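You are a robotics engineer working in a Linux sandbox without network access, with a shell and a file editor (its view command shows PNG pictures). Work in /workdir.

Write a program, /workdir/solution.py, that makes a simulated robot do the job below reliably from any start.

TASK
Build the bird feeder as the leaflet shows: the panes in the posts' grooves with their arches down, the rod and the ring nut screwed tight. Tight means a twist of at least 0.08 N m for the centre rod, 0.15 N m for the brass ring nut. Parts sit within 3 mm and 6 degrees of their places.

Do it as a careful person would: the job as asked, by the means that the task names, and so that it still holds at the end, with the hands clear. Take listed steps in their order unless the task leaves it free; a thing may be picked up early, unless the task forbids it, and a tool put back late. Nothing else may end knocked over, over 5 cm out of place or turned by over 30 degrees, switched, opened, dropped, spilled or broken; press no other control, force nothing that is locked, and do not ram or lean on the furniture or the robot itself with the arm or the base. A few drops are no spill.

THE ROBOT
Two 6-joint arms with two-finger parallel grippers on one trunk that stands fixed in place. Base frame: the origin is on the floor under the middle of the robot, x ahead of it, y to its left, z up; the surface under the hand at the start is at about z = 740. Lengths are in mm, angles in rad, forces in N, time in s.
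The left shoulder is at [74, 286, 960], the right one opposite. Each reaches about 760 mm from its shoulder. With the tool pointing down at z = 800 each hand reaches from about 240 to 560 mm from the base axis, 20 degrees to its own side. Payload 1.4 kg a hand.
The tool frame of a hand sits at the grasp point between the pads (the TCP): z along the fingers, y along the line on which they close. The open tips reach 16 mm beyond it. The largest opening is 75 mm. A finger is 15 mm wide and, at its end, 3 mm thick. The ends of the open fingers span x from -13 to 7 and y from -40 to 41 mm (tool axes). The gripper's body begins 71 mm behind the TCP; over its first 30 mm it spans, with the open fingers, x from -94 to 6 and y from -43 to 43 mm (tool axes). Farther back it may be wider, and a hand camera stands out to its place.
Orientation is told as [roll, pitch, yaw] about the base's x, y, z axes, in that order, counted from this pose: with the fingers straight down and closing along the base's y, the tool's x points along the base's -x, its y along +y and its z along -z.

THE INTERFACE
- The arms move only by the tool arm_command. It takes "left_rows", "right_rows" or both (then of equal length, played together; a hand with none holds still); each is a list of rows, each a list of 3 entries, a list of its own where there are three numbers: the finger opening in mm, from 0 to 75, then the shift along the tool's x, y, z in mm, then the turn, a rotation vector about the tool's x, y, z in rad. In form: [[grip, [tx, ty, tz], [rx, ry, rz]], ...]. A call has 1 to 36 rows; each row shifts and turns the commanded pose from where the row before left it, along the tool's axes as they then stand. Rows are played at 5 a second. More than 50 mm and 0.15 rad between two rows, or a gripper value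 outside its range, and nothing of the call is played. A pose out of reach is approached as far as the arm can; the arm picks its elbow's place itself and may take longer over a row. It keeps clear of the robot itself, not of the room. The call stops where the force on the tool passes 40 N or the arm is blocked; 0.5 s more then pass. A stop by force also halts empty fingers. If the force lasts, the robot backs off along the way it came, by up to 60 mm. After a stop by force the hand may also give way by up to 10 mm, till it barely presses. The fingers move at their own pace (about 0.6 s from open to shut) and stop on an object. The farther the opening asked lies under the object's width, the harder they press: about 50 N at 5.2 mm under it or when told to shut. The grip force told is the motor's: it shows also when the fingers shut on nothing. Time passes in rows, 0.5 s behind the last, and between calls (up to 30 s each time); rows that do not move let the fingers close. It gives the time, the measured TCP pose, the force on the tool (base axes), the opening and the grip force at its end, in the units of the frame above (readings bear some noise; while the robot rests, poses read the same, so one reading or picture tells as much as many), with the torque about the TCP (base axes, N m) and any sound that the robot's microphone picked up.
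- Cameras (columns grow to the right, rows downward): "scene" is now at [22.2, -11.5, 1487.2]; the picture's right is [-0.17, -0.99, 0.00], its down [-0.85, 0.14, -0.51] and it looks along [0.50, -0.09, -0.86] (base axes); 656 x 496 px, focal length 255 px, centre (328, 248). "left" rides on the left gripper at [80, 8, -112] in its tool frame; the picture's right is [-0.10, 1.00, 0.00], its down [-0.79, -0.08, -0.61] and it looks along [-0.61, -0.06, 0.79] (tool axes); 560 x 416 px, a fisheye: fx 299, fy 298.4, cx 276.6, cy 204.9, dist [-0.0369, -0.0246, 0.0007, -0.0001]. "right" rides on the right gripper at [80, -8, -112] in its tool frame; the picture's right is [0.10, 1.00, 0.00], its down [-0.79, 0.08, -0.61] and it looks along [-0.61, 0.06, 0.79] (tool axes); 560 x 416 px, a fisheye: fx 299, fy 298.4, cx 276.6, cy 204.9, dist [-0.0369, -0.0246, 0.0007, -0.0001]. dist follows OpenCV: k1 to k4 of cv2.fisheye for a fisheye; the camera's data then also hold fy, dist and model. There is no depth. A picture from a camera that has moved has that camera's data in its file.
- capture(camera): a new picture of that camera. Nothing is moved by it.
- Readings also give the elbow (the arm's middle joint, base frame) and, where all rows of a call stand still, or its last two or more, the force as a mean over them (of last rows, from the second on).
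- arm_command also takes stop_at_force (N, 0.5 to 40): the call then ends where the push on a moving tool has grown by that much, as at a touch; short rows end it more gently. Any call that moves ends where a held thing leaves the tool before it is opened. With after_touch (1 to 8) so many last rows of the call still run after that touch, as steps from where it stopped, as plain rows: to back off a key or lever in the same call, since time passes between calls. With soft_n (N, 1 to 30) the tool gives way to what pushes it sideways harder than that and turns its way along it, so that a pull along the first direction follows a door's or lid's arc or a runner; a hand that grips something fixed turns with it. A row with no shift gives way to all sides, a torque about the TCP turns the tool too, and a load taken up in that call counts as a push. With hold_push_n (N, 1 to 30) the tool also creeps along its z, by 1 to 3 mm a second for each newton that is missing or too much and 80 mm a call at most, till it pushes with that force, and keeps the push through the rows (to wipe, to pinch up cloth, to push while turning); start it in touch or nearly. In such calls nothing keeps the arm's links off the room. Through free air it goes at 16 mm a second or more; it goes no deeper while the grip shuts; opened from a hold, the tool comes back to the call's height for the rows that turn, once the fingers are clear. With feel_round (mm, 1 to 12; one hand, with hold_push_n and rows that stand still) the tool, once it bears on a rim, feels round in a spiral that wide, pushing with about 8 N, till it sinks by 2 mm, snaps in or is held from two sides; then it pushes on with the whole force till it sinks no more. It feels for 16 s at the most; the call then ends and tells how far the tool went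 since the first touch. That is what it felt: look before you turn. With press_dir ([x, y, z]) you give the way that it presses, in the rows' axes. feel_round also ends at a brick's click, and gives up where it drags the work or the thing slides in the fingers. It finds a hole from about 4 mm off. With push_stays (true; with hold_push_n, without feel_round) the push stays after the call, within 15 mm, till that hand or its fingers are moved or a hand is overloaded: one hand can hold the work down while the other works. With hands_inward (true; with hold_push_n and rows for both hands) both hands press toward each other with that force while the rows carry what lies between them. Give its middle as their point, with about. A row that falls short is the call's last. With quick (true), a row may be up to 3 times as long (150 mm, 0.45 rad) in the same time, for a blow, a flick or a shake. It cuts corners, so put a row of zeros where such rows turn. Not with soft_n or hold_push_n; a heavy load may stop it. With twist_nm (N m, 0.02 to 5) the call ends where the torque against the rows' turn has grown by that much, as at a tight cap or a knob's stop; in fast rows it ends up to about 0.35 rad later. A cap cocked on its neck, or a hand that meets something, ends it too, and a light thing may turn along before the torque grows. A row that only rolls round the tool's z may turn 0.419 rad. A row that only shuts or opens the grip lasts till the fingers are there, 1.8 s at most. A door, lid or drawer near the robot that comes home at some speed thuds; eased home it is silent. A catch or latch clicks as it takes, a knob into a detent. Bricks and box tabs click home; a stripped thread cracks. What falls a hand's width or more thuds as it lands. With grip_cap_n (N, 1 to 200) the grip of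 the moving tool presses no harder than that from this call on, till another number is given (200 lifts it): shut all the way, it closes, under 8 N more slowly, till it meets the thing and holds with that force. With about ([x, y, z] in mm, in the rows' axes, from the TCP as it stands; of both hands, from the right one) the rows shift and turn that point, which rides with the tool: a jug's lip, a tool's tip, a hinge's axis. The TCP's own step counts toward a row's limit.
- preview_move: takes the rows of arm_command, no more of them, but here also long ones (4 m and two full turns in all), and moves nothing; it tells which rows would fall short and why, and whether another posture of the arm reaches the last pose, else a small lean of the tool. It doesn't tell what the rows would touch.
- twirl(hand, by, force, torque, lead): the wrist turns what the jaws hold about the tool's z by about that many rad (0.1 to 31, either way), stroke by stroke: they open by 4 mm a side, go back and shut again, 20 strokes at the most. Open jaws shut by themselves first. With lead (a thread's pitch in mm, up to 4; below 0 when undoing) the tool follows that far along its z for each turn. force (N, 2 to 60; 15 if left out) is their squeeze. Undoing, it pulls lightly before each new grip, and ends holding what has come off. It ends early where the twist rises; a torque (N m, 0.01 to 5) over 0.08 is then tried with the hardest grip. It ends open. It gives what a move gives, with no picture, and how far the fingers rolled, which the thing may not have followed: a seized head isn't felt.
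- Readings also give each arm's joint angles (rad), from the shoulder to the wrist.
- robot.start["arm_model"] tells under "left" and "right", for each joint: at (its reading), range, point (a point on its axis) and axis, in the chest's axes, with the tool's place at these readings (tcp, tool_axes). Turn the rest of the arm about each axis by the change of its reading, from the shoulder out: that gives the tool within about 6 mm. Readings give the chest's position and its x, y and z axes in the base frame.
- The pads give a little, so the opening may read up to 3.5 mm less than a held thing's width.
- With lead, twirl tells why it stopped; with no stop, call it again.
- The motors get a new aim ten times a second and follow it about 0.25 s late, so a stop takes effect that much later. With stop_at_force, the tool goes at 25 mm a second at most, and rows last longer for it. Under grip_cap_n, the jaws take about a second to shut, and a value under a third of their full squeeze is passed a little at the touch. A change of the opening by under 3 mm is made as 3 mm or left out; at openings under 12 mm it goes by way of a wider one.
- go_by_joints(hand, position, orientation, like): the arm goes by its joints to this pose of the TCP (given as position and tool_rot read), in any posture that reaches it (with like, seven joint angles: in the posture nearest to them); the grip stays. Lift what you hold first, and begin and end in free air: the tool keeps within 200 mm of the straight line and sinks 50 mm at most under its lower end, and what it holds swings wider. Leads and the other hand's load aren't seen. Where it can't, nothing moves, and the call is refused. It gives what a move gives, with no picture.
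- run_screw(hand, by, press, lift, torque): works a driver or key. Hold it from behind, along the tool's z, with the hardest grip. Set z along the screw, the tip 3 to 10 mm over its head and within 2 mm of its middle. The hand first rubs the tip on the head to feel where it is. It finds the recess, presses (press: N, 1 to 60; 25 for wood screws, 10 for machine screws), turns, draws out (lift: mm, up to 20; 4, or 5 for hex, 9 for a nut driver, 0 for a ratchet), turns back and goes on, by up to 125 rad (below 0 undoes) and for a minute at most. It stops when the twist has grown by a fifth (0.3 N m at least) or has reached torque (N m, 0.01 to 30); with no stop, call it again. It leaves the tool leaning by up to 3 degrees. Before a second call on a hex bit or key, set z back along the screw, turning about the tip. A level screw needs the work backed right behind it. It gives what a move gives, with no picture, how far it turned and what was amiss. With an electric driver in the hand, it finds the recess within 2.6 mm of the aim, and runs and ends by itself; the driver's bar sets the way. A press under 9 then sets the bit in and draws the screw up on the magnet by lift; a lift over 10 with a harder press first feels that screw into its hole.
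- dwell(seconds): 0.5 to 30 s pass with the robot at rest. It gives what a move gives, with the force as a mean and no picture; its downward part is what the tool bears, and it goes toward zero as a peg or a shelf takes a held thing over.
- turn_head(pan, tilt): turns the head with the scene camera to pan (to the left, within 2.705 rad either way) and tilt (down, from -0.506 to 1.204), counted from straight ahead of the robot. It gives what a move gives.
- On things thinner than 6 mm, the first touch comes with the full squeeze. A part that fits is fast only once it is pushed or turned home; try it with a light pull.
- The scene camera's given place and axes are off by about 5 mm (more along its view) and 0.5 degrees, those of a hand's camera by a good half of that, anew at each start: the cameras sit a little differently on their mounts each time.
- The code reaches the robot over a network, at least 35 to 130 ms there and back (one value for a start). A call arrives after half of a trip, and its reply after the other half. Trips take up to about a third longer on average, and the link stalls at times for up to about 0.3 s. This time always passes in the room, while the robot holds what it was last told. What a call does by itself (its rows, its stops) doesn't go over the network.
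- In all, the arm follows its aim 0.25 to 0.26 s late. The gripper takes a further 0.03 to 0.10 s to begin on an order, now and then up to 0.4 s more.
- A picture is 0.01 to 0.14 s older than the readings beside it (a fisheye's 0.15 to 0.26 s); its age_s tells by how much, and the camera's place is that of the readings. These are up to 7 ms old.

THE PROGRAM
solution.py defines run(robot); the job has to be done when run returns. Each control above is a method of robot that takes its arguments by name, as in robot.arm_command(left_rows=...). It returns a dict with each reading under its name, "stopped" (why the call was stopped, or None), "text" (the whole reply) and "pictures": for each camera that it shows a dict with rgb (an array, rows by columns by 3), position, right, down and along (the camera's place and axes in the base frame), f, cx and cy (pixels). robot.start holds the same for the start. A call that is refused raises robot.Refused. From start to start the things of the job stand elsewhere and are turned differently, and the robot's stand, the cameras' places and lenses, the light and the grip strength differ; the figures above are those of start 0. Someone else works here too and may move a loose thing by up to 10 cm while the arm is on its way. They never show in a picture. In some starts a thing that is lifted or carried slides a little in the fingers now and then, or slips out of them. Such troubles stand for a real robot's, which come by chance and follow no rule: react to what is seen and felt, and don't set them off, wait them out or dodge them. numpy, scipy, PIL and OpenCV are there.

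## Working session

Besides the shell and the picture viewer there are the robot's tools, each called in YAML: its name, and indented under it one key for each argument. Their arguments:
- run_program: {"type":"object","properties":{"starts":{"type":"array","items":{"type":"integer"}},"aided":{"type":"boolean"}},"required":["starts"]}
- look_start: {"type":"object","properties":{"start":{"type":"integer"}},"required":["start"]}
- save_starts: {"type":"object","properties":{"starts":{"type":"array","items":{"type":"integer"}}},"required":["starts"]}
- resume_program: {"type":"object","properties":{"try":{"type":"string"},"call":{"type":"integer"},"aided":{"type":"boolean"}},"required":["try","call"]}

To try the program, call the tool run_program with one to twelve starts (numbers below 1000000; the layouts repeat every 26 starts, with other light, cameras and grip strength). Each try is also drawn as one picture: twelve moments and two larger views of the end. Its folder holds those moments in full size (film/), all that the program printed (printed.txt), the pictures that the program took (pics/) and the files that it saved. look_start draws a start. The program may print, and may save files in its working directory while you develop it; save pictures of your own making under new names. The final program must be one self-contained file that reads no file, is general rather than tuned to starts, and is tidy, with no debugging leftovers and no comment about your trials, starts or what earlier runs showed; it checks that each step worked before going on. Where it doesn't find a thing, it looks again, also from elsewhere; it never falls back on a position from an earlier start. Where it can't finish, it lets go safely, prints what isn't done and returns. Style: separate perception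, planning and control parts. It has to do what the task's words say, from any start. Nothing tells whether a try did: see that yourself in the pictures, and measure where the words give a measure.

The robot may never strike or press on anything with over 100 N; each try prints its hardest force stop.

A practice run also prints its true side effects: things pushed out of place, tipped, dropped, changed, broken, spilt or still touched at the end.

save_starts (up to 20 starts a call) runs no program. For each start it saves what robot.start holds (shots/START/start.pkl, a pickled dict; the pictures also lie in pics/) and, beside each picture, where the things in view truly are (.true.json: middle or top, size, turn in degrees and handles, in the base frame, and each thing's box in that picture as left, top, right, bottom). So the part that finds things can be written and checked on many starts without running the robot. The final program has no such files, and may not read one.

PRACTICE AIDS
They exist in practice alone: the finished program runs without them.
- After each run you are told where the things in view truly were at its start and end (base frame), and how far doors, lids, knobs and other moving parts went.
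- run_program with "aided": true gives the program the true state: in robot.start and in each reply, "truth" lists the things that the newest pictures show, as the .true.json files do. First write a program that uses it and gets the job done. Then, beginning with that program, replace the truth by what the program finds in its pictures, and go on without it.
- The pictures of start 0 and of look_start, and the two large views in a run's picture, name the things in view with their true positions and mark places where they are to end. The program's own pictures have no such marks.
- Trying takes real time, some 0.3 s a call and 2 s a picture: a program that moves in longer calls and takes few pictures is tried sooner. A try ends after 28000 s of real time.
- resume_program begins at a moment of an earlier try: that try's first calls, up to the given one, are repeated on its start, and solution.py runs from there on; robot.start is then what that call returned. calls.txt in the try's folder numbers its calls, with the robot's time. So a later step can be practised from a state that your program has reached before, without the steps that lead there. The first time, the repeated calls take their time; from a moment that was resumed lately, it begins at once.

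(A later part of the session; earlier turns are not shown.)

```bash
cd /workdir; cat src/k_site.py src/m_drive.py src/n_skills.py
```

```text
# ======================================================================================================================
# Planning: the place to build at
# ======================================================================================================================

SITE_X = 320.0


def fixed_room(world):
    holders = world.of_kind(PERCH_BLOCK, *STOCK)
    return Room([thing for thing in world.things if any(map(thing.hangs_on, holders))] + world.zones + [world.plate])


def plan_site(world):
    """Where both arms reach all of the feeder: square to the robot, and as near to its middle as the holders allow."""
    yaw = round(yaw_of(world.base.t) / (PI / 2)) * PI / 2
    sites = np.array([flat(SITE_X, y, TABLE, yaw) for y in range(0, 250, 5)])
    return sites[np.argmax(fixed_room(world).gaps(BASE.shape, sites) > 11)]


def sliding(a, b):
    """The poses that the base goes through from a to b."""
    way = offset(a, b)
    return np.array([between(a, b, share) for share in np.linspace(0, 1, int(norm(way[:3]) / 10 + abs(way[5]) * 15) + 2)])


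def plan_slide(world, site):
    """The poses that the base goes through to a site, past the holders."""
    start, room, ways = world.base.t, fixed_room(world), []
    least = min(8, room.gaps(BASE.shape, start[None])[0] - 2)
    for share, aside, turned in itertools.product((0.0, 0.3, 0.6), (0, 15, 35, 60), (0.3, 1.0)):
        yaw = yaw_of(start) + turned * wrap(yaw_of(site) - yaw_of(start))
        x, y = between(start, site, share)[:2, 3]
        via = flat(x, max(y, site[1, 3]) + aside if aside else y, TABLE, yaw)
        ways.append(np.vstack([sliding(start, via), sliding(via, site)[1:]]))
    for way in [sliding(start, site)] + sorted(ways, key=len):
        if room.gaps(BASE.shape, way).min() > least:
            return way
    raise Trouble("no way for the base past the holders")


def swept_room(way):
    """The space that the base needs on its way and at its end."""
    around = zone_shape((-145, -115, 0), (145, 115, RIM))
    return Room([Node(t, None, BASE.shape) for t in way[::3]] + [Node(way[-1], None, around)])


def in_the_way(world, way):
    room, fixed = swept_room(way), fixed_room(world).nodes
    loose = [thing for thing in world.things if not thing.hangs_on(world.base) and thing not in fixed]
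    return [thing for thing in loose if room.gaps(thing.shape, thing.world()[None])[0] < 12]


def plan_drag(world, way):
    """The hold on the base's rim that takes it farthest along a way, and through how many of its poses."""
    room, best = still_room(world, [world.base]), []
    grasps = all_grasps(BASE).reshape(-1, 4, 4)
    widths, along = np.tile(BASE.widths, 2), unit(way[-1, :3, 3] - way[0, :3, 3])
    lever = np.abs(cross((way[0] @ grasps)[:, :3, 3] - way[0, :3, 3], along)[:, 2])
    for arm in world.arms:
        costs = np.array([grasp_costs(arm, room, BASE, t, grasps, widths + TAKE_GAP, 0) for t in way[::2]])
        costs = np.maximum.accumulate(costs, 0)
        total = costs + np.tile(BASE.costs, 2) + lever / 60 + 6 * np.linspace(1, 0, len(costs))[:, None]
        if len(costs) > 1:
            total[0] = np.inf
        reached, i = cheapest(total)
        count = len(way) if reached == len(costs) - 1 else 2 * reached + 1
        best.append((total[reached, i], Hold(arm, grasps[i], widths[i]), count))
    if not np.isfinite(min(best, key=first)[0]):
        raise Trouble("no hold on the base")
    return min(best, key=first)[1:]


# ======================================================================================================================
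# Control: playing paths as rows
# ======================================================================================================================

class Driver:
    """Moves the arms along paths of postures and keeps track of what they were last told."""

    DRAG = vec(3, 5, 2.4, 2.2, 1.5, 1) / 1000

    def __init__(self, robot, world):
        self.robot, self.world = robot, world
        self.aims = {arm: arm.q.copy() for arm in world.arms}
        self.grips = {arm: 75.0 for arm in world.arms}
        self.reply = robot.start

    def _rows(self, arm, postures):
        rows, before = [], self.aims[arm]
        for q in postures:
            for count in itertools.count(1):
                stops = np.linspace(before, q, count + 1)
                tools = arm.forward(stops, nominal=True)
                ways = np.array([offset(a, b) for a, b in zip(tools, tools[1:])])
                if (np.linalg.norm(ways.reshape(-1, 2, 3), axis=2) < (49.5, 0.149)).all():
                    break
            rows += [(stop, [self.grips[arm], way[:3].tolist(), way[3:].tolist()]) for stop, way in zip(stops[1:], ways)]
            before = q
        return rows

    def play(self, arm, postures, **options):
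        """Plays postures, one to a row; raises Trouble if the arm was stopped or could not follow."""
        rows = self._rows(arm, postures)
        for begin in range(0, len(rows), 36):
            stops, part = zip(*rows[begin:begin + 36])
            load, self.reply = arm.held, self.robot.arm_command(**{arm.name + "_rows": list(part)}, **options)
            self.world.read(self.reply)
            self.aims[arm] = stops[-1]
            short = re.search("out of reach|would meet[^.\n]*", self.reply["text"])
            cause = self.reply["stopped"] or (short and short.group()) or (load is not arm.held and "it lost its load")
            if cause:
                self.aims[arm] = arm.q.copy()
                raise Trouble("the %s arm stopped: %s" % (arm.name, cause))

    def _finish(self, arm, postures):
        """Plays a path through free air and comes to rest; what the arm then lags beyond its friction is an offset."""
        self.play(arm, np.vstack([postures, postures[-1], postures[-1]]))
        self.aims[arm] = arm.q + np.clip(self.aims[arm] - arm.q, -1.3 * self.DRAG, 1.3 * self.DRAG)

    def go(self, arm, goal, without=()):
        """Goes to a posture by a clear route."""
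        room = room_for(self.world, arm, without)
        gap = arm.gap if arm.held else max(arm.gap, self.grips[arm])
        legs = plan_route(room, arm, self.aims[arm], goal, gap, load_of(arm))
        rows = [paced(arm, postures, np.clip(10 + 2.2 * clear, 12, 46)) for postures, clear in legs]
        self._finish(arm, np.vstack(rows))

    def _led(self, arm, postures):
        """Postures to ask for so that the joints, which lag by their friction, go through the given ones."""
        steps = np.diff(np.vstack([arm.q, postures]), axis=0)
        lead, led = np.clip(self.aims[arm] - arm.q, -self.DRAG, self.DRAG), []
        for q, change in zip(postures, steps):
            lead = np.clip(lead + 6 * change, -self.DRAG, self.DRAG)
            led.append(q + lead)
        return np.array(led)

    def follow(self, arm, postures, top, push=None, **options):
        """Goes along a dense path of postures, pushing with some force on what is in the way."""
        rows = self._led(arm, paced(arm, postures, top))
        if push is not None:
            rows += [arm.jacobian(q).T @ np.r_[push / 1000, 0, 0, 0] / arm.STIFFNESS for q in rows]
        self.play(arm, np.vstack([rows, rows[-1]]), **options)

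    def glide(self, arm, goal, top=20.0, push=None):
        """Takes the tool straight to a pose."""
        self.follow(arm, straight(arm, arm.tool.world(), goal), top, push)

    def sink(self, arm, tools, wind_up=0.0):
        """Goes through tool poses, one to a row, with each joint led the way it turns as the tool sinks.

        wind_up, one for each row, first sets the joints back, so that all come to the end from that side.
        """
        postures, margins = arm.inverse(tools)
        if margins.min() < -0.01:
            raise Trouble("out of the %s arm's reach" % arm.name)
        sense = np.where(np.linalg.solve(arm.jacobian(postures[-1]), np.r_[-Z, 0, 0, 0]) < -1e-4, -1, 1)
        rows = postures + sense * (self.DRAG - np.reshape(wind_up, (-1, 1)) * (self.DRAG + 0.008))
        self.play(arm, np.vstack([rows, rows[-1]]))

    def grip(self, arm, opening, force=200.0):
        self.grips[arm] = float(np.clip(opening, 0, 75))
        self.play(arm, [self.aims[arm]], grip_cap_n=force)

    def turn_head(self, pan, tilt):
        self.world.read(self.robot.turn_head(pan=pan, tilt=tilt))

    def look(self, name):
        return self.world.view(name, self.robot.capture(camera=name)["pictures"][name])


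# ======================================================================================================================
# Control: looking, taking and putting down
# ======================================================================================================================

def posture_for(arm, tool):
    q, margin = arm.inverse(tool)
    if margin < 0:
        raise Trouble("out of the %s arm's reach" % arm.name)
    return q


class Hands:
    """The skills that move things about."""

    def __init__(self, robot):
        self.world = World(robot.start)
        self.driver = Driver(robot, self.world)
        self.rng = np.random.default_rng(0)

    def park(self, arm, heading=1.0):
        goal = folded(arm, heading * arm.side)
        if arm.q[0] > goal[0] + 0.05 or np.abs(arm.q - goal)[1:].max() > 0.05:
            self.driver.go(arm, goal)

    def make_room(self, arm):
        self.park(self.world.other(arm))

    def glance(self, arm):
        """A picture of a hand's camera, and the holders and the base that it shows; they correct the arm's errors."""
        view = self.driver.look(arm.name)
        return view, self.world.take_bearings(view, arm)

    def look_at(self, arm, point, distance, ignoring=(), wish=None, also=()):
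        self.driver.go(arm, plan_look(self.world, arm, point, distance, self.rng, wish, ignoring, also))
        return self.glance(arm)

    def look_round(self, arm, thing, distances, point=None):
        """Looks at a thing from one side after another; yields each view and the marks seen in it."""
        sights = []

        def wish(postures, sight):
            return travel(postures, arm.q) / 1500 + 0.5 * sight[:, 2] + sum(
                2 * np.exp(-2 * ((sight - before) ** 2).sum(1)) for before in sights)

        self.make_room(arm)
        for distance in distances:
            aim = thing.middle() if point is None else point
            view, marks = self.look_at(arm, aim, distance, [thing, thing.parent], wish)
            sights.append(unit(aim - view.eye()))
            yield view, marks

    def nearer_arm(self, point):
        return min(self.world.arms, key=lambda arm: norm(point - arm.foot))

    def overviews(self):
        """Yields views of the table from one place after another, each with the middle, reach and grain to search."""
        world = self.world
        for heading, pans in ((1.6, (0.0,)), (0.5, (0.5, -0.5)), (2.3, (0.0,))):
            for arm in world.arms:
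                self.park(arm, heading)
            for pan in pans:
                self.driver.turn_head(pan, 1.05)
                yield self.driver.look("scene"), vec(500, 0, TABLE), 1000, 2.5
        for x, y in itertools.product((300, 620), np.linspace(world.sides[0] + 130, world.sides[1] - 130, 5)):
            point = vec(x, y, TABLE)
            with contextlib.suppress(Trouble):
                self.make_room(self.nearer_arm(point))
                yield self.look_at(self.nearer_arm(point), point, 330, world.things)[0], point, 260, 2.0

    def search(self, kinds):
        """Looks over the table till nothing of some kinds is missing; tells whether that came about."""
        for overview in self.overviews():
            survey(self.world, *overview)
            if not set(kinds) & set(missing(self.world)):
                return True
        return False

    def find(self, thing, arm=None):
        """Makes sure where a thing is; one that isn't there any more is forgotten."""
        world, size = self.world, thing.shape.radius
        arm = arm or self.nearer_arm(thing.middle())
        for view, marks in self.look_round(arm, thing, (160 + size, 220 + size, 260 + size)):
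            if thing in marks or (thing.parent and world.measure(view, thing)) or rediscover(world, view, thing):
                return
        if thing.kind is not BASE:
            world.forget(thing)
        raise Trouble("the %s isn't where it was" % thing.name)

    def close_on(self, hold, thing):
        """Brings a hand to a thing, with a last look from close by, and shuts it."""
        world, driver, arm = self.world, self.driver, hold.arm
        back = shift(0, 0, -BACK_OFF)
        driver.grips[arm] = min(hold.width + TAKE_GAP, 75.0)
        driver.go(arm, posture_for(arm, thing.world() @ hold.grasp @ back))
        view, marks = self.glance(arm)
        if thing not in marks and not world.measure(view, thing, 0.45) and not world.holder(thing):
            world.estimate.doubt(thing, (5, 5, 5, 0.03, 0.03, 0.03))
            raise Trouble("the %s wasn't seen in front of the fingers" % thing.name)
        try:
            driver.glide(arm, thing.world() @ hold.grasp @ shift(0, 0, -0.6 * BACK_OFF))
            driver.glide(arm, thing.world() @ hold.grasp, 8)
            driver.grip(arm, 0, thing.kind.squeeze)
            if not -5 < arm.gap - hold.width < 3 or arm.gap < 0.8:
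                raise Trouble("the fingers shut to %.0f mm on the %s" % (arm.gap, thing.name))
        except Trouble:
            self.let_go(arm, max(hold.width, arm.gap))
            world.estimate.doubt(thing, (5, 5, 5, 0.03, 0.03, 0.03))
            raise

    def let_go(self, arm, width, gap=LEAVE_GAP):
        self.driver.grip(arm, width + gap)
        self.driver.glide(arm, arm.tool.world() @ shift(0, 0, -BACK_OFF))

    def check_held(self, arm):
        """Measures how the thing sits in a hand."""
        view, _ = self.glance(arm)
        return self.world.measure_held(view, arm.held)

    def take(self, hold, thing):
        arm = hold.arm
        self.make_room(arm)
        self.close_on(hold, thing)
        self.world.grasped(hold, thing)
        self.driver.glide(arm, moved_by(arm.tool.world(), (thing.depth + LIFT) * Z), 8)
        self.check_held(arm)

    def hand_over(self, giver, posture, hold):
        thing, width = giver.held, giver.gap + 1
        self.make_room(giver)
        self.driver.go(giver, posture)
        self.close_on(hold, thing)
        giver.held = None
        self.world.grasped(hold, thing)
        self.let_go(giver, width)
        self.check_held(hold.arm)

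    def put_down(self, arm, t):
        thing, width = arm.held, arm.gap + 1
        self.make_room(arm)
        self.driver.go(arm, posture_for(arm, moved_by(t, 25 * Z) @ inv(thing.t)))
        self.driver.glide(arm, moved_by(t, -1.5 * Z) @ inv(thing.t), 6)
        arm.held = None
        self.world.lay(thing, t, 2.5, 0.05)
        self.let_go(arm, width, 14)

    def rake(self, thing):
        """Draws a thing over the table with shut fingers that bear on it."""
        world, driver = self.world, self.driver
        arm, start, end = plan_rake(world, thing)
        before, pull = thing.world(), end[:3, 3] - start[:3, 3]
        self.make_room(arm)
        driver.grip(arm, 0, 20)
        driver.go(arm, posture_for(arm, moved_by(start, 25 * Z)))
        world.measure(self.glance(arm)[0], thing)
        start, end = (moved_by(tool, (thing.world() - before)[:3, 3]) for tool in (start, end))
        driver.glide(arm, moved_by(start, 6 * Z), 8)
        try:
            driver.glide(arm, start, 4, -1.5 * Z)
            driver.follow(arm, straight(arm, start, end), 8, -1.5 * Z)
        finally:
            world.lay(thing, moved_by(thing.world(), pull), 25.0, 0.3)
        driver.glide(arm, moved_by(end, 30 * Z))

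    def drag(self, hold, way):
        """Slides the base through some poses; the soft arm is led on by as much as it lags."""
        world, driver, arm, base = self.world, self.driver, hold.arm, self.world.base
        self.make_room(arm)
        self.close_on(hold, base)
        grasp = relative(arm.tool, base)
        postures = arm.inverse(way @ grasp)[0]
        try:
            driver.follow(arm, postures, 8)
            for _ in range(5):
                lag = offset(arm.tool.world() @ inv(grasp), way[-1])
                aim = driver.aims[arm] + 0.8 * (postures[-1] - arm.q)
                if (norm(lag[:2]) < 3 and abs(lag[5]) < 0.02) or arm.room(aim) < 0 or np.abs(aim - arm.q).max() > 0.3:
                    break
                driver.play(arm, np.linspace(driver.aims[arm], aim, 5)[1:])
        finally:
            t = arm.tool.world() @ inv(grasp)
            world.lay(base, flat(*t[:2, 3], TABLE, yaw_of(t)), 4.0, 0.05)
        driver.play(arm, np.linspace(driver.aims[arm], arm.q, 4)[1:])
        self.let_go(arm, hold.width)
```

```bash
cd /workdir; cat src/o_fit.py src/p_job.py; cat tmp/rec.py tmp/dev.py
```

```text
# ======================================================================================================================
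# Control: fitting and screwing
# ======================================================================================================================

class Fitter:
    """Puts the thing that an arm holds into a seat, while the other hand's camera watches from the side.

    goal is the thing's pose in the seat, in the base's frame.
    """

    HOVER = 2.5
    RISES, WIND_UPS = (5, 12, 18, 18, 13, 8, 4, 1.5, 0), (0, 0, 1, 0.5, 0, 0, 0, 0, 0)
    TRIES = [(0, 0), (0, 0), (0, 1), (0, -1), (1, 0), (-1, 0), (0, 0), (1, 1), (-1, -1), (1, -1), (-1, 1), (0, 2), (0, -2)]
    TOPPLE, UNSEATED = vec(0.8, 0.8, 0.5, 0.08, 0.08, 0.05), vec(3, 3, 5, 0.08, 0.08, 0.08)

    def __init__(self, hands, arm, seat, goal):
        self.hands, self.world, self.driver = hands, hands.world, hands.driver
        self.arm, self.witness, self.thing, self.kind = arm, hands.world.other(arm), arm.held, arm.held.kind
        self.seat, self.goal, self.bias = seat, goal, np.zeros(6)
        self.mates = [mate for mate in self.world.of_kind(self.kind.mate)
                      if mate.seat is not None and norm((mate.seat - goal)[:2, 3]) < 70]

    def place(self, height):
        """Where the thing should be at some height over its seat, given how its mates stand."""
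        t = self.goal @ shift(0, 0, height)
        if not self.mates:
            return t
        drawn = np.array([mate.seat[:3, 3] - t[:3, 3] for mate in self.mates]) * (1, 1, 0)
        moves = np.array([(mate.t - mate.seat) @ (0, 0, min(t[2, 3] - FLOOR, mate.shape.high[2]), 1)
                          for mate in self.mates])[:, :3] * (1, 1, 0)
        return moved_by(spun(t, t[:3, 3], cross(drawn, moves)[:, 2].sum() / ((drawn ** 2).sum() + 1)), moves.mean(0))

    def tool(self, height):
        return self.world.base.world() @ self.place(height) @ step(self.bias) @ inv(self.thing.t)

    def height(self):
        return relative(self.thing, self.world.base)[2, 3] - self.goal[2, 3]

    def error(self, height):
        return offset(self.place(height), relative(self.thing, self.world.base))

    def miss(self, height, aside):
        """How far the thing is off its line, in units of its play."""
        error = self.error(height)
        across = np.abs(error[:2] - aside) + (0, self.kind.span * abs(error[5]))
        return max((across / self.kind.play).max(), abs(error[2]) / 1.5)

    def take_in(self, view):
        if self.arm.held:
            self.world.measure_held(view, self.thing)
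        for mate in self.mates:
            self.world.measure(view, mate, 0.5, self.TOPPLE if mate.kind is POST else None)

    def sight(self):
        for arm in (self.arm, self.witness):
            self.take_in(self.hands.glance(arm)[0])

    def post_witness(self):
        """Sets the other hand's camera where it sees best what the hand's own sees worst."""
        world, arm = self.world, self.arm
        point = carry(world.base.world() @ self.goal, Z * (self.kind.catches[0] + self.kind.shape.low[2]))
        own = unit((point - arm.camera.world()[:3, 3]) * (1, 1, 0) - 100 * arm.tool.world()[:3, 0] * (1, 1, 0))
        low = self.tool(self.kind.fall)
        lowered = [node for tool in (low, low @ shift(0, 0, -BACK_OFF)) for node in
                   arm_nodes(arm, arm.inverse(tool)[0], 60)]

        def wish(postures, sight):
            return travel(postures, self.witness.q) / 3000 + 1.5 * (sight @ own) ** 2 + 1.5 * np.abs(sight[:, 2] + 0.35)

        ignoring = [self.thing, world.base] + self.mates
        self.take_in(self.hands.look_at(self.witness, point, 170 + 0.5 * self.thing.shape.radius, ignoring, wish, lowered)[0])

    def approach(self):
        self.hands.make_room(self.arm)
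        self.driver.go(self.arm, posture_for(self.arm, self.tool(self.kind.entry + LIFT)))
        self.take_in(self.hands.glance(self.arm)[0])
        self.world.estimate.doubt(self.thing, 0.2 * World.SLIP, axes=inv(self.thing.t))
        self.post_witness()

    def align(self, height, aside):
        """Comes down to a height again and again, till the readings and then the pictures show the thing on its line."""
        for count in range(9):
            self.driver.sink(self.arm, [self.tool(height + rise) for rise in self.RISES], self.WIND_UPS)
            if self.miss(height, aside) < 1 + 0.1 * count:
                self.sight()
                if self.miss(height, aside) < 1.1 + 0.1 * count:
                    return
            error = self.error(height) - np.r_[aside, 0, 0, 0, 0]
            self.bias = np.clip(self.bias - (0.9 if count == 0 else 0.6) * error, *np.outer((-1, 1), (6, 6, 6, .03, .03, .03)))

    def probe(self, catch):
        """Goes on down in short steps; tells whether the thing got past a height at which it may catch."""
        for depth in (1.5, 4.0) if self.kind.thread else (1.5, 4.0, 6.5):
            self.driver.sink(self.arm, [self.tool(catch - depth)])
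            if self.height() > catch - depth + 2.6:
                return False
        return True

    def get_past(self, catch):
        for aside in self.TRIES:
            self.align(catch + self.HOVER, 1.3 * self.kind.play * aside)
            if self.probe(catch):
                return
            self.world.estimate.doubt(self.thing, 0.05 * World.SLIP, axes=inv(self.thing.t))
            for mate in self.mates:
                self.world.estimate.doubt(mate, self.TOPPLE * (0.5, 0.5, 0, 0.05, 0.05, 0.3))
        raise Trouble("the %s doesn't go in" % self.thing.name)

    def descend(self, height):
        """Goes down the line to a height, minding how far the thing is off it."""
        while self.height() > height + 1:
            before = self.height()
            goal = max(height, before - 30)
            self.driver.sink(self.arm, [self.tool(h) for h in np.linspace(before, goal, int((before - goal) / 6) + 2)[1:]])
            if self.height() > goal + 4:
                raise Trouble("the %s sticks on its way down" % self.thing.name)
            if self.kind is PANE:
                self.sight()
            self.bias[:2] -= np.clip(0.6 * self.error(goal)[:2], -1, 1)
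            if goal == height:
                return

    def lower(self):
        kind = self.kind
        self.descend(kind.catches[0] + self.HOVER + self.RISES[0] + 10)
        self.get_past(kind.catches[0])
        for catch in kind.catches[1:]:
            self.descend(catch + self.HOVER)
            if not self.probe(catch):
                self.get_past(catch)
        self.descend(kind.fall)
        if not kind.fall:
            self.driver.sink(self.arm, [self.tool(-2.5)])

    def withdraw(self):
        """Takes the thing straight up and out again, if it is still held."""
        if self.arm.held:
            rise = max(self.kind.entry + LIFT - self.height(), 0)
            self.driver.glide(self.arm, moved_by(self.arm.tool.world(), rise * Z), 8)

    def leave(self):
        """Lets go and sees whether the thing has come to sit in its seat."""
        world, thing = self.world, self.thing
        self.arm.held = None
        world.stand(thing, world.base, self.goal, self.kind.entry, 0.008)
        self.hands.let_go(self.arm, self.arm.gap + 1)
        for node in self.mates + [world.base]:
            world.estimate.doubt(node, (0.4, 0.4, 0, 0, 0, 0.003))
        seen = False
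        for arm in (self.witness, self.arm):
            view = self.hands.glance(arm)[0]
            seen |= world.measure(view, thing, 0.4, self.UNSEATED)
            self.take_in(view)
        if not seen:
            world.estimate.doubt(thing, self.UNSEATED)
            self.hands.find(thing, self.arm)
        if not world.sits(thing, self.seat):
            raise Trouble("the %s doesn't sit in its place" % thing.name)
        thing.seat = self.seat


class Screwer:
    """Screws a thing tight that a fitter has set on its thread; the fingers' squeeze limits the twist."""

    SQUEEZE, PUSH = 30.0, vec(0, 0, -4)

    def __init__(self, hands, thing):
        self.hands, self.world, self.driver = hands, hands.world, hands.driver
        self.thing, self.seat = thing, SEATS[thing.kind][0]

    def on_thread(self):
        way, lean = self.world.misfit(self.thing, self.seat)
        return not self.world.holder(self.thing) and norm(way[:2]) < 5 and way[2] < self.thing.kind.entry and lean < 0.1

    def start(self, t):
        """Makes a first stroke with the hold that brought the thing to pose t on the base, and lets go."""
        thing, world = self.thing, self.world
        arm = world.holder(thing)
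        self.hands.make_room(arm)
        postures = plan_stroke(world, arm, thing, world.base.world() @ t @ inv(thing.t), arm.gap + LEAVE_GAP)
        self.driver.follow(arm, postures, 30, self.PUSH)
        self.driver.follow(arm, postures[[-1, -1]], 30)
        t = flat(0, 0, relative(thing, world.base)[2, 3], yaw_of(relative(thing, world.base)))
        arm.held = None
        world.stand(thing, world.base, t, thing.kind.entry, 0.004)
        self.hands.let_go(arm, arm.gap + 1)

    def stroke(self, hold, postures):
        """Turns the thing once and goes back; gives the twist that the wrist is relieved of as the fingers open."""
        arm, driver = hold.arm, self.driver
        driver.grip(arm, 0, self.SQUEEZE)
        if abs(arm.gap - hold.width) > 4:
            raise Trouble("the fingers shut to %.0f mm on the %s" % (arm.gap, self.thing.name))
        driver.follow(arm, postures, 49)
        wound = arm.tool.world()
        driver.grip(arm, hold.width + TAKE_GAP)
        twist = -rotvec(arm.tool.world()[:3, :3] @ wound[:3, :3].T)[2] * Arm.STIFFNESS[5]
        driver.follow(arm, postures[::-1], 49)
        return twist

    def tighten(self):
        world, thing = self.world, self.thing
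        hold = plan_screwing(world, thing)
        arm, tight = hold.arm, 0
        self.hands.make_room(arm)
        self.driver.grips[arm] = hold.width + TAKE_GAP
        self.driver.go(arm, posture_for(arm, thing.world() @ hold.grasp @ shift(0, 0, -BACK_OFF)))
        self.hands.glance(arm)
        self.driver.glide(arm, thing.world() @ hold.grasp, 10)
        for _ in range(40):
            postures = plan_stroke(world, arm, thing, thing.world() @ hold.grasp, hold.width + TAKE_GAP)
            tight = tight + 1 if self.stroke(hold, postures) > thing.kind.thread[2] else 0
            thing.t[2, 3] = max(thing.t[2, 3] - 0.5, self.seat[2, 3])
            self.hands.glance(arm)
            if tight == 3:
                break
        self.hands.let_go(arm, hold.width, TAKE_GAP)
        if tight < 3:
            raise Trouble("the %s doesn't get tight" % thing.name)
        world.stand(thing, world.base, self.seat, thing.kind.entry, 0.002)
        thing.seat = self.seat


# ======================================================================================================================
# The job
# ======================================================================================================================

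class Job:
    """Builds the feeder step by step; a step that goes wrong is thought out anew from what is then known."""

    TRIES = 8

    def __init__(self, robot):
        self.hands = Hands(robot)
        self.world, self.driver, self.rng = self.hands.world, self.hands.driver, self.hands.rng

    def insist(self, action, *arguments):
        for _ in range(self.TRIES - 1):
            try:
                return action(*arguments)
            except Trouble as trouble:
                print("Trying again:", trouble)
        return action(*arguments)

    def begin(self):
        """Finds the things, and each arm's errors by looking at the base."""
        world = self.world
        if world.sides is None:
            world.zones = [Node(pose(), None, zone_shape((200, -1000, TABLE), (1400, 1000, 900)), "zone")]
        if not self.hands.search([BASE]):
            raise Trouble("the base is not to be found")
        for arm in world.arms:
            seen = [world.base in marks or rediscover(world, view, world.base)
                    for view, marks in self.hands.look_round(arm, world.base, (280, 240, 170, 170))]
            if sum(seen) < 2:
                raise Trouble("the %s hand's camera doesn't make out the base" % arm.name)
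        if missing(world):
            self.hands.search(WANTED)

    def take(self, thing, seats):
        """Takes a thing up, if it can be done so that it can go on to one of some seats; gives the arm."""
        world = self.world
        for _ in range(4):
            if world.unsure(thing) > 4:
                hold = plan_take(world, thing, [], self.rng)
                self.hands.find(thing, hold and hold.arm)
            hold = plan_take(world, thing, seats, self.rng)
            if hold:
                self.hands.take(hold, thing)
                return hold.arm
            self.hands.rake(thing)
        raise Trouble("the %s is out of reach" % thing.name)

    def place_base(self):
        """Clears the way for the base and slides it to where both arms reach all of it."""
        world = self.world
        site = plan_site(world)
        for _ in range(16):
            error = offset(site, world.base.t)
            if norm(error[:2]) < 8 and abs(error[5]) < 0.07:
                return
            way = plan_slide(world, site)
            things = [arm.held for arm in world.arms if arm.held] or in_the_way(world, way)
            if things:
                arm = world.holder(things[0]) or self.take(things[0], [])
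                self.hands.put_down(arm, plan_spot(world, arm, swept_room(way), self.rng))
            else:
                if world.unsure(world.base) > 5:
                    self.hands.find(world.base)
                hold, count = plan_drag(world, way)
                self.hands.drag(hold, way[:count])
                self.hands.find(world.base, hold.arm)
        raise Trouble("the base doesn't get to its place")

    def loose(self, kind):
        """The things of a kind that are still to be built in: first one that is held, then the nearest."""
        world = self.world
        if not any(thing.seat is None for thing in world.of_kind(kind)):
            self.hands.search([kind, *(holder for holder in STOCK if STOCK[holder][0] is kind)])
        things = [thing for thing in world.of_kind(kind) if thing.seat is None]
        if not things:
            raise Trouble("no %s is to be found" % kind.name)
        return sorted(things, key=lambda thing: (not world.holder(thing), thing.middle()[0]))

    def bring(self, thing, wanted):
        """Gets a thing into a hand that can put it into a seat, if it can be one of the wanted; gives its Fitter."""
        world = self.world
        for _ in range(5):
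            arm = world.holder(thing) or self.take(thing, wanted)
            taker = world.other(arm)
            for seats in (wanted, world.free_seats(thing.kind)):
                cost, seat, goal = plan_seating(world, arm, seats)
                if np.isfinite(cost):
                    return Fitter(self.hands, arm, seat, goal)
                wishes = np.minimum(seating_options(world, taker, thing, seats), 20)
                over = plan_hand_over(world, thing, Hold(arm, inv(thing.t), arm.gap), wishes, self.rng)
                if over:
                    self.hands.hand_over(arm, *over[1:])
                    break
            else:
                self.hands.put_down(arm, plan_spot(world, arm, swept_room(world.base.t[None]), self.rng))
        raise Trouble("no way to the seat for the " + thing.name)

    def install(self, kind):
        """Builds one more thing of a kind in."""
        world = self.world
        things, seats = self.loose(kind), world.free_seats(kind)
        thing, screwer = things[0], Screwer(self.hands, things[0])
        if not (kind.thread and screwer.on_thread()):
            wanted = [plan_pairing(world, things, seats)] if len(seats) > 1 and not world.holder(thing) else seats
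            fitter = self.bring(thing, wanted)
            try:
                fitter.approach()
                fitter.lower()
            except Trouble:
                fitter.withdraw()
                raise
            if not kind.thread:
                return fitter.leave()
            screwer.start(fitter.place(fitter.height()))
        screwer.tighten()

    def build(self):
        self.insist(self.begin)
        self.insist(self.place_base)
        for kind in SEATS:
            while self.world.free_seats(kind):
                self.insist(self.install, kind)
        for arm in self.world.arms:
            self.hands.park(arm)
# ---- development recorder
import pickle,time,os,zlib
np.set_printoptions(precision=2,suppress=True,linewidth=200)
class Recorder:
    def __init__(s,robot):
        s.r=robot; s.start=robot.start; s.Refused=robot.Refused; s.f=open('log.pkl','wb'); s.n=0; s.tag=''; s.t=0; s.wait=0
        s.put(('start',{},robot.start,''))
    def put(s,x):
        r=dict(x[2]); r['pictures']={k:{**p,'rgb':cv2.imencode('.png',p['rgb'])[1]} for k,p in r.get('pictures',{}).items()}
        pickle.dump((x[0],x[1],r,x[3]),s.f); s.f.flush()
    def __getattr__(s,name):
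        def call(**kw):
            t=time.time(); r=getattr(s.r,name)(**kw); s.wait+=time.time()-t; s.n+=1; s.t=r.get('time',s.t); s.put((name,kw,r,s.tag)); return r
        return call
# ---- development tail: logging, overlays, checkpoints
import traceback,json,sys
LOG=open('dev.txt','w'); DEPTH=[0]; REC=[None]
def log(*a):
    r=REC[0]; print(f'{r.n:4d} {r.t:6.1f}',' '*DEPTH[0],*a,file=LOG,flush=True)
def short(x):
    if isinstance(x,(Arm,Thing,Kind)): return x.name
    if isinstance(x,Hold): return f'{x.arm.name}{x.grasp[:3,3].round()}z{x.grasp[:3,2].round(2)}'
    if isinstance(x,np.ndarray): return str(x[:3,3].round(1)) if x.shape==(4,4) else str(x.round(2)) if x.size<=6 else f'<{len(x)}>'
    if isinstance(x,(float,np.floating)): return f'{x:.2f}'
    if isinstance(x,(tuple,list)): return '('+','.join(map(short,x))+')'
    if isinstance(x,(int,str,bool,np.bool_,type(None))): return str(x)
    return '.'
def traced(cls,name,after=None):
    f=getattr(cls,name)
    def g(self,*a,**k):
        log(name,*map(short,a)); DEPTH[0]+=1
        try: r=f(self,*a,**k)
        except Trouble as e:
            if not getattr(e,'told',0): log('TROUBLE',e); e.told=1
            raise
        finally: DEPTH[0]-=1
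        if after: after(self,r,*a)
        return r
    setattr(cls,name,g)
os.makedirs('dv',exist_ok=True)
def flush_view():
    if not CUR: return
    im,n=CUR.pop(); cv2.imwrite(f'dv/{n:04d}.jpg',im,[cv2.IMWRITE_JPEG_QUALITY,88])
CUR=[]
_look=Driver.look
def look(self,name):
    flush_view(); v=_look(self,name); im=cv2.resize(v.rgb.astype(np.uint8)[:,:,::-1],None,fx=1.5,fy=1.5,interpolation=cv2.INTER_CUBIC); CUR.append((im,REC[0].n)); return v
Driver.look=look
_try=World.try_fit
def try_fit(self,view,thing,extra=0.,start=None):
    r=_try(self,view,thing,extra,start)
    if REC[0].n:
        old=thing.t; d=r.result[3]; thing.t=old@step(d); tr=Trace(view,thing,self.blinds()); tr.search(2)
        if r.count>(40 if thing.kind.shape.colour=='wood' else 0):
            log(f' fit{"+" if np.ndim(extra) else ""} {thing.name} {"S" if view.node is self.head_camera else "L" if view.node is self.left.camera else "R"} n{r.count} sh{r.share:.2f} su{r.surprise:.0f} d{d[:3].round(1)}{(d[3:]*1000).round()}')
        if CUR:
            for u,o in zip(tr.pixels,(np.abs(tr.misfit())<1)&(tr.strength>0)): cv2.circle(CUR[0][0],tuple(np.rint(((u+.5)*1.5-.5)*16).astype(int)),12,((0,255,0) if r.share>.45 else (0,255,255)) if o else (0,0,255),-1,cv2.LINE_AA,4)
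        thing.t=old
    return r
World.try_fit=try_fit
def globs():
    g={}
    for k,v in globals().items():
        if isinstance(v,Kind): g[id(v)]=(k,); g[id(v.shape)]=(k,'shape')
    for k,v in SEATS.items():
        for i,s in enumerate(v): g[id(s)]=(g[id(k)][0],i)
    return g
def save(job,tag):
    g=globs(); g[id(job.driver.robot)]=('robot',)
    class P(pickle.Pickler):
        def persistent_id(s,o):
            if isinstance(o,type) and o.__module__==Job.__module__: return ('cls',o.__name__)
            return g.get(id(o))
    r=job.driver.reply; job.driver.reply=None
    with open(f'cp{REC[0].n:04d}.pkl','wb') as f: P(f).dump(job)
    job.driver.reply=r; log('CHECKPOINT',tag)
_insist=Job.insist
def insist(self,action,*a):
    _insist(self,action,*a); save(self,a[0].name if a else 'step')
Job.insist=insist
def upgrade(job):
    W=job.world; W.__dict__.setdefault('refuted',[]); W.plate.shape=plate_shape()
    for a in W.arms: a.__dict__.setdefault('pinch',a.gap)
    return job
def restore(path,robot):
    class U(pickle.Unpickler):
        def persistent_load(s,k):
            if k[0]=='robot': return robot
            if k[0]=='cls': return globals()[k[1]]
            o=globals()[k[0]]
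            return o if len(k)==1 else o.shape if k[1]=='shape' else SEATS[o][k[1]]
    return U(open(path,'rb')).load()
def st(arm,d): return f'{arm.name} tcp{arm.tool.world()[:3,3].round(1)} gap{arm.gap:.1f}'
def err(s): h=s.height(); e=s.error(h); return f'h {h:.1f} err{e[:2].round(2)}{(e[3:]*1000).round()} bias{s.bias[:3].round(1)}'
for n in 'search find close_on take hand_over rake put_down drag let_go'.split(): traced(Hands,n)
for n in 'approach align probe descend leave sight'.split(): traced(Fitter,n,lambda s,r,*a: log(' ->',short(r),err(s)))
for n in 'start tighten'.split(): traced(Screwer,n)
_stroke=Screwer.stroke
def stroke(self,hold,postures):
    r=_stroke(self,hold,postures); log('stroke',len(postures),'twist',round(r,3),'base yaw',round(yaw_of(self.world.base.t),3)); return r
Screwer.stroke=stroke
for n in 'begin place_base bring install'.split(): traced(Job,n)
_glide=Driver.glide
def glide(self,arm,goal,*a,**k):
    _glide(self,arm,goal,*a,**k); t=arm.tool.world(); log(' glide off',(t[:3,3]-goal[:3,3]).round(1),(rotvec(t[:3,:3]@goal[:3,:3].T)*1000).round())
Driver.glide=glide
_grip=Driver.grip
def grip(self,arm,*a,**k):
    M=self.reply and self.reply[arm.name+'_moment']; _grip(self,arm,*a,**k); log(' grip',short(a),st(arm,self),'F',self.reply[arm.name+'_grip_force'],'M',M and M[2],self.reply[arm.name+'_moment'][2])
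Driver.grip=grip
def start_job(robot):
    REC[0]=robot=Recorder(robot)
    if robot.start.get('time',0)>0 or 'arm_model' not in robot.start:
        path,n=open('/workdir/tmp/resume.txt').read().split(); robot.n=int(n)
        return upgrade(restore(f'/workdir/runs/{path}/cp{int(n):04d}.pkl',robot)),True
    return Job(robot),False
def run(robot):
    job,resumed=start_job(robot)
    try: script(job,resumed)
    except Exception: s=traceback.format_exc(); log(s); print(s.strip().splitlines()[-1])
    flush_view(); r=REC[0]; print('calls',r.n,'sim',round(r.t),'wait',round(r.wait),'cpu',round(time.process_time()))
```

resume_program:
  try: "019_start0"
  call: 601

```text
start 0: the program ran to its end; ended at 1425 s after 152 calls; force stops 0; side effects: feeder perch is still touched; picture: runs/021_start0/film.png
truly, at the start (base frame, mm): feeder base middle [517.0, 55.0, 759.0], turned -100.0 degrees; seed cone middle [285.0, -484.0, 759.0], turned 143.0 degrees; grooved post middle [416.0, -266.0, 806.0], turned 90.0 degrees; feeder pane middle [414.0, -364.0, 793.0], turned -90.0 degrees; green perch middle [686.0, -289.0, 745.0], turned 102.0 degrees; grooved post middle [462.0, -266.0, 806.0], turned 90.0 degrees; feeder pane middle [454.0, -364.0, 793.0], turned -90.0 degrees; green perch middle [231.0, -294.0, 745.0], turned 18.0 degrees; grooved post middle [508.0, -266.0, 806.0], turned 90.0 degrees; feeder pane middle [494.0, -364.0, 793.0], turned -90.0 degrees; green perch middle [690.0, -180.0, 745.0], turned 140.0 degrees; grooved post middle [554.0, -266.0, 806.0], turned 90.0 degrees; feeder pane middle [534.0, -364.0, 793.0], turned -90.0 degrees; green perch middle [294.0, -57.0, 745.0], turned -169.0 degrees; top frame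 middle [324.0, 230.0, 746.0], turned 100.0 degrees; blue water cup middle [692.0, 36.0, 757.0], turned -84.0 degrees
truly, at the end (base frame, mm): feeder base middle [326.0, 31.0, 759.0], turned -90.0 degrees; grooved post middle [371.0, -14.0, 815.0], turned 90.0 degrees; feeder pane middle [281.0, 32.0, 814.0], turned 90.0 degrees; green perch middle [686.0, -289.0, 745.0], turned 102.0 degrees; grooved post middle [281.0, -13.0, 815.0], turned 0.0 degrees; green perch middle [325.0, 145.0, 786.0], turned 0.0 degrees; grooved post middle [281.0, 77.0, 815.0], turned -90.0 degrees; feeder pane middle [371.0, 31.0, 814.0], turned 91.0 degrees; green perch middle [690.0, -180.0, 745.0], turned 140.0 degrees; grooved post middle [371.0, 77.0, 815.0], turned 180.0 degrees; feeder pane middle [326.0, 77.0, 814.0], turned 0.0 degrees; green perch middle [243.0, 32.0, 814.0], turned -90.0 degrees; top frame middle [326.0, 31.0, 871.0], turned 0.0 degrees; blue water cup middle [326.0, -50.0, 770.0], turned -168.0 degrees; feeder roof middle [458.0, 513.0, 770.0], turned 10.0 degrees; copper washer middle [579.0, 262.0, 745.0], turned 49.0 degrees
Trying again: the fingers shut to 0 mm on the perch
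Trying again: no place to look from for the left arm
Trying again: no place to look from for the left arm
<run_path>.Trouble: no place to look from for the left arm
calls 753 sim 1425 wait 456 cpu 28
```

```bash
cd /workdir; cat tmp/lg.sh; grep -v " fit" runs/021_start0/dev.txt | cut -c1-170 | head -220
```

```text
#!/bin/bash
# lg.sh RUN FROM TO [extra exclude]
awk -v a=$2 -v b=$3 '$1+0>=a && $1+0<=b || $1+0==0' /workdir/runs/$1/dev.txt | grep -v "fit \(post rack\|pane rack\|perch block\|rod block\)\|glide off" | grep -v "${4:-XXXX}" | sed -E 's/^ *([0-9]+) +[0-9.]+ +/\1 /; s/ +/ /g; s/\[ /[/g; s/\.( |\])/\1/g' | cut -c1-130
 601    0.0  install frame
 601    0.0   bring frame ([  0.   0. 125.])
 601    0.0    take left[-44.  -5.  21.]z[ 0.    0.56 -0.83] frame
 602 1115.3     close_on left[-44.  -5.  21.]z[ 0.    0.56 -0.83] frame
 605 1124.0       glide off [ 2.6 -0.   0.7] [ -3. -10.  11.]
 606 1125.4       glide off [2.1 0.  0.5] [-1. -9. 12.]
 607 1126.5       grip (0,200.00) left tcp[303.  278.1 760.9] gap27.2 F 50.2 M 0.0 0.02
 608 1127.7      glide off [ 1.5 -0.3 -0.8] [-1. -4. -1.]
 609 1127.7   approach
 613 1139.5    -> None h 95.9 err[-4.3 -2.5][ 1.  9. 10.] bias[0. 0. 0.]
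 613 1139.5   descend 27.50
 616 1145.3    -> None h 29.5 err[0.38 0.16][2. 3. 2.] bias[-0.6 -0.8  0. ]
 616 1145.3   align 12.50 [0. 0.]
 619 1153.2    sight
 621 1153.2     -> None h 13.0 err[-0.34 -1.26][-3.  7. -4.] bias[-1.4 -0.9 -1.3]
 622 1156.6    sight
 624 1156.6     -> None h 11.6 err[ 0.36 -0.58][-2.  1.  1.] bias[-1.2 -0.2 -1.6]
 624 1156.6    -> None h 11.6 err[ 0.36 -0.58][-2.  1.  1.] bias[-1.2 -0.2 -1.6]
 624 1156.6   probe 10.00
 627 1160.4    -> True h 2.6 err[ 0.56 -0.33][-1.  1.  0.] bias[-1.2 -0.2 -1.6]
 627 1160.4   descend 0.00
 628 1161.5    -> None h 0.1 err[1.08 1.22][ 3. -3.  2.] bias[-1.9 -0.9 -1.6]
 629 1162.5   leave
 629 1162.5    let_go left 28.20
 630 1163.8      grip (36.20) left tcp[322.6  76.1 884.2] gap36.0 F 0.0 M 0.0 -0.02
 631 1165.2      glide off [ 1.6 -2.   3.5] [-15. -10.  -5.]
 633 1165.2    -> None h -0.2 err[-0.05  0.17][2. 1. 5.] bias[-1.9 -0.9 -1.6]
 633 1165.2  CHECKPOINT frame
 633 1165.2  install perch
 633 1165.2   bring perch ([ 0. 83. 39.])
 633 1165.2    find perch right
 636 1175.7    take right[ 5. 14. 20.]z[-0.16 -0.99  0.  ] perch
 636 1175.7     close_on right[ 5. 14. 20.]z[-0.16 -0.99  0.  ] perch
 639 1181.3       glide off [ 0.8 -0.3  1.1] [ 3. -6. -1.]
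 640 1182.7       glide off [-0.2 -0.3 -0.8] [ 3.  1. -4.]
 641 1183.8       grip (0,200.00) right tcp[ 236.4 -301.3  759.4] gap10.5 F 49.9 M -0.03 -0.02
 642 1185.0      glide off [ 0.2 -0.3  0.6] [ 2. -4.  3.]
 643 1185.0    hand_over right [ 1.02  0.3   1.94 -0.39  1.73 -1.86] left[-16.   3.  31.]z[-0.2  -0.3  -0.93]
 644 1193.1     close_on left[-16.   3.  31.]z[-0.2  -0.3  -0.93] perch
 647 1198.4       glide off [-0.7 -0.6  0. ] [  4.  -5. -10.]
 648 1199.9       glide off [-0.9 -0.3 -0.2] [ 0. -6. -4.]
 649 1200.9       grip (0,200.00) left tcp[ 439.3  137.7 1050.6] gap10.5 F 50.1 M -0.05 -0.01
 649 1200.9     let_go right 11.50
 650 1202.0       grip (19.50) right tcp[ 417.9  133.9 1040. ] gap19.7 F 0.1 M 0.02 -0.03
 651 1203.4       glide off [0.1 0.9 3.4] [  8. -10.   1.]
 652 1203.4    hand_over left [ 1.12  0.31  2.24 -0.65  2.09 -1.77] right[ 13. -15.  20.]z[0.46 0.89 0.  ]
 654 1216.5     close_on right[ 13. -15.  20.]z[0.46 0.89 0.  ] perch
 657 1222.9       glide off [0.7 0.3 1.1] [ 3. -8.  4.]
 658 1224.3       glide off [-0.5  0.4  2.8] [ 9. -9.  3.]
 659 1225.4       grip (0,200.00) right tcp[ 393.8  -63.3 1009.3] gap10.2 F 49.7 M 0.05 -0.02
 659 1225.4     let_go left 11.50
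 660 1226.7       grip (19.50) left tcp[366.6 -73.9 987.6] gap19.4 F 0.2 M -0.03 0.0
 661 1228.2       glide off [-2.  -0.6  1.7] [-4. -6. -7.]
 662 1228.2    hand_over right [0.43 0.59 1.15 0.72 1.19 0.34] left[-18.   3.  30.]z[-0.   -0.31 -0.95]
 664 1240.2     close_on left[-18.   3.  30.]z[-0.   -0.31 -0.95] perch
 667 1248.6       glide off [ 0.7  0.1 -1. ] [ 1. -3. -6.]
 668 1250.0       glide off [ 0.   0.5 -0.4] [-0.  2. -6.]
 669 1251.1       grip (0,200.00) left tcp[473.6  -7.9 970.8] gap10.5 F 50.5 M -0.02 0.03
 669 1251.1     let_go right 11.20
 670 1252.1       grip (19.20) right tcp[507.7 -15.1 987.5] gap19.0 F 0.0 M 0.03 0.02
 671 1253.6       glide off [ 1.2 -0.3  0.9] [-1. -1. -3.]
 672 1253.6    hand_over left [ 1.08  0.57  1.9  -0.4   1.88 -1.66] right[ 13. -15.  20.]z[0.46 0.89 0.  ]
 674 1263.1     close_on right[ 13. -15.  20.]z[0.46 0.89 0.  ] perch
 677 1269.1       glide off [ 0.7  0.9 -0.7] [-0.  1. -1.]
 678 1270.5       glide off [1.1 1.1 0.6] [ 1. -0. -2.]
 679 1271.6       grip (0,200.00) right tcp[ 432.5 -139.8  940.5] gap10.2 F 49.7 M -0.02 0.03
 679 1271.6     let_go left 11.50
 680 1272.6       grip (19.50) left tcp[ 397.  -143.5  928.2] gap19.7 F 0.1 M -0.1 -0.02
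 681 1274.1       glide off [ 1.6 -0.2  0.5] [ 1. -1.  2.]
 682 1274.1    hand_over right [-0.01  0.3   1.77  0.64  0.73 -0.02] left[-18.   3.  30.]z[-0.   -0.31 -0.95]
 684 1285.2     close_on left[-18.   3.  30.]z[-0.   -0.31 -0.95] perch
 687 1293.5       glide off [ 0.7  2.2 -5.6] [11.  1.  3.]
 688 1295.0       glide off [ 1.2  5.2 -6.6] [18.  4.  9.]
 689 1296.1       grip (0,200.00) left tcp[ 409.4 -166.3  940.2] gap0.0 F 38.6 M -0.02 0.04
 689 1296.1      let_go left 12.00
 690 1297.1        grip (20.00) left tcp[ 408.6 -165.6  937.7] gap20.1 F 0.0 M 0.04 0.01
 691 1298.6        glide off [ 2.4  3.6 -4.4] [ 4. -2.  8.]
 691 1298.6      TROUBLE the fingers shut to 0 mm on the perch
 691 1298.6  install perch
 691 1298.6   bring perch ([ 0. 83. 39.],[-113.    0.   39.],[ -0. -83.  39.],[113.  -0.  39.])
 691 1298.6    hand_over right [ 0.26  0.3   2.11 -0.35  1.08  1.02] left[-18.   6.  30.]z[ 0.2  -0.49 -0.85]
 693 1309.3     close_on left[-18.   6.  30.]z[ 0.2  -0.49 -0.85] perch
 696 1315.8       glide off [-0.7 -0.4 -0.5] [3. 1. 0.]
 697 1317.2       glide off [-1.4  0.7  0.4] [ 0.  3. -2.]
 698 1318.3       grip (0,200.00) left tcp[469.2 -47.2 935.8] gap10.9 F 49.9 M -0.01 -0.04
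 698 1318.3     let_go right 11.20
 699 1319.3       grip (19.20) right tcp[495.6 -70.4 938.9] gap19.4 F 0.1 M 0.02 0.02
 700 1320.8       glide off [ 1.1 -0.8 -0.4] [ 3. -8. -3.]
 701 1320.8   approach
 706 1337.0    -> None h 26.0 err[0.53 2.75][11. 13. -1.] bias[0. 0. 0.]
 706 1337.0   descend 28.50
 706 1337.0    -> None h 26.0 err[0.53 2.75][11. 13. -1.] bias[0. 0. 0.]
 706 1337.0   align 13.50 [0. 0.]
 709 1345.1    sight
 711 1345.1     -> None h 14.5 err[-1.28  0.42][-8.  5. -2.] bias[ 2.4 -0.5  1.3]
 714 1353.6    sight
 716 1353.6     -> None h 13.7 err[0.72 0.73][-3. -1. -3.] bias[ 2.6 -1.   1.2]
 716 1353.6    -> None h 13.7 err[0.72 0.73][-3. -1. -3.] bias[ 2.6 -1.   1.2]
 716 1353.6   probe 11.00
 719 1357.3    -> True h 5.2 err[-0.12  0.18][-5. -3. -3.] bias[ 2.6 -1.   1.2]
 719 1357.3   descend 0.00
 720 1358.3    -> None h 0.3 err[-0.12 -0.18][-5. -2. -3.] bias[ 2.6 -0.9  1.2]
 721 1359.4   leave
 721 1359.4    let_go left 11.90
 722 1360.4      grip (19.90) left tcp[308.5 150.8 805.7] gap19.7 F 0.0 M -0.03 0.02
 723 1361.9      glide off [-1.3  1.2 -0.3] [6. 6. 2.]
 725 1361.9    -> None h -0.2 err[-0.4   0.06][-0.  7. -4.] bias[ 2.6 -0.9  1.2]
 725 1361.9  CHECKPOINT perch
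 725 1361.9  install perch
 725 1361.9   bring perch ([ 0. 83. 39.])
 725 1361.9    take left[ 7. 14. 20.]z[-0.31 -0.95  0.  ] perch
 726 1370.5     close_on left[ 7. 14. 20.]z[-0.31 -0.95  0.  ] perch
 729 1376.7       glide off [-2.2  0.9 -1.9] [ 1.  6. -0.]
 730 1378.2       glide off [-1.8  0.2 -1. ] [-1.  8. -0.]
 731 1379.2       grip (0,200.00) left tcp[447.2 346.8 759.3] gap10.5 F 50.0 M -0.01 -0.05
 732 1380.5      glide off [-2.2 -0.7 -0.6] [-3.  8.  1.]
 733 1380.5    hand_over left [ 0.82  0.64  1.55 -0.68  1.66  0.58] right[-18.  -3.  30.]z[ 0.    0.31 -0.95]
 734 1388.1     close_on right[-18.  -3.  30.]z[ 0.    0.31 -0.95] perch
 737 1393.5       glide off [ 0.2  1.3 -0.7] [4. 7. 1.]
 738 1395.0       glide off [-0.9  1.3  0.2] [6. 1. 1.]
 739 1396.0       grip (0,200.00) right tcp[ 498.7 -213.8 1048.9] gap10.5 F 49.6 M 0.01 0.0
 739 1396.0     let_go left 11.50
 740 1397.1       grip (19.50) left tcp[ 493.3 -184.5 1059.7] gap19.7 F 0.1 M 0.02 -0.01
 741 1398.6       glide off [-0.   0.2  1.3] [-6. -4. -3.]
 742 1398.6   approach
 746 1415.8    TROUBLE no place to look from for the left arm
 747 1417.7    glide off [0.1 0.1 0. ] [ 0. -0. -0.]
 747 1417.7  install perch
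 747 1417.7   bring perch ([ 0. 83. 39.],[-113.    0.   39.],[ -0. -83.  39.])
 747 1417.7   approach
 749 1419.0    TROUBLE no place to look from for the left arm
 750 1420.8    glide off [ 0. -0. -0.] [ 0.  0. -1.]
 750 1420.8  install perch
 750 1420.8   bring perch ([ 0. 83. 39.],[-113.    0.   39.],[ -0. -83.  39.])
 750 1420.8   approach
 752 1423.0    TROUBLE no place to look from for the left arm
 753 1425.0    glide off [-0.  -0.  -0.1] [-0.  0. -0.]
 753 1425.0  Traceback (most recent call last):
  File "solution.py", line 2805, in run
    try: script(job,resumed)
         ~~~~~~^^^^^^^^^^^^^
  File "solution.py", line 2814, in script
    while job.world.free_seats(kind): job.insist(job.install,kind)
                                      ~~~~~~~~~~^^^^^^^^^^^^^^^^^^
  File "solution.py", line 2765, in insist
    _insist(self,action,*a); save(self,a[0].name if a else 'step')
    ~~~~~~~^^^^^^^^^^^^^^^^
  File "solution.py", line 2575, in insist
    return action(*arguments)
  File "solution.py", line 2718, in g
    try: r=f(self,*a,**k)
           ~^^^^^^^^^^^^^
  File "solution.py", line 2665, in install
    ~~~~~~~~~~~~~~~^^
  File "solution.py", line 2718, in g
    try: r=f(self,*a,**k)
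           ~^^^^^^^^^^^^^
  File "solution.py", line 2410, in approach
    self.post_witness()
    ~~~~~~~~~~~~~~~~~^^
  File "solution.py", line 2403, in post_witness
    self.take_in(self.hands.look_at(self.witness, point, 170 + 0.5 * self.thing.shape.radius, ignoring, wish, lowered)[0])
                 ~~~~~~~~~~~~~~~~~~^^^^^^^^^^^^^^^^^^^^^^^^^^^^^^^^^^^^^^^^^^^^^^^^^^^^^^^^^^^^^^^^^^^^^^^^^^^^^^^^^^^
  File "solution.py", line 2181, in look_at
    self.driver.go(arm, plan_look(self.world, arm, point, distance, self.rng, wish, ignoring, also))
                        ~~~~~~~~~^^^^^^^^^^^^^^^^^^^^^^^^^^^^^^^^^^^^^^^^^^^^^^^^^^^^^^^^^^^^^^^^^^
  File "solution.py", line 1721, in plan_look
    raise Trouble("no place to look from for the %s arm" % arm.name)
<run_path>.Trouble: no place to look from for the left arm
```

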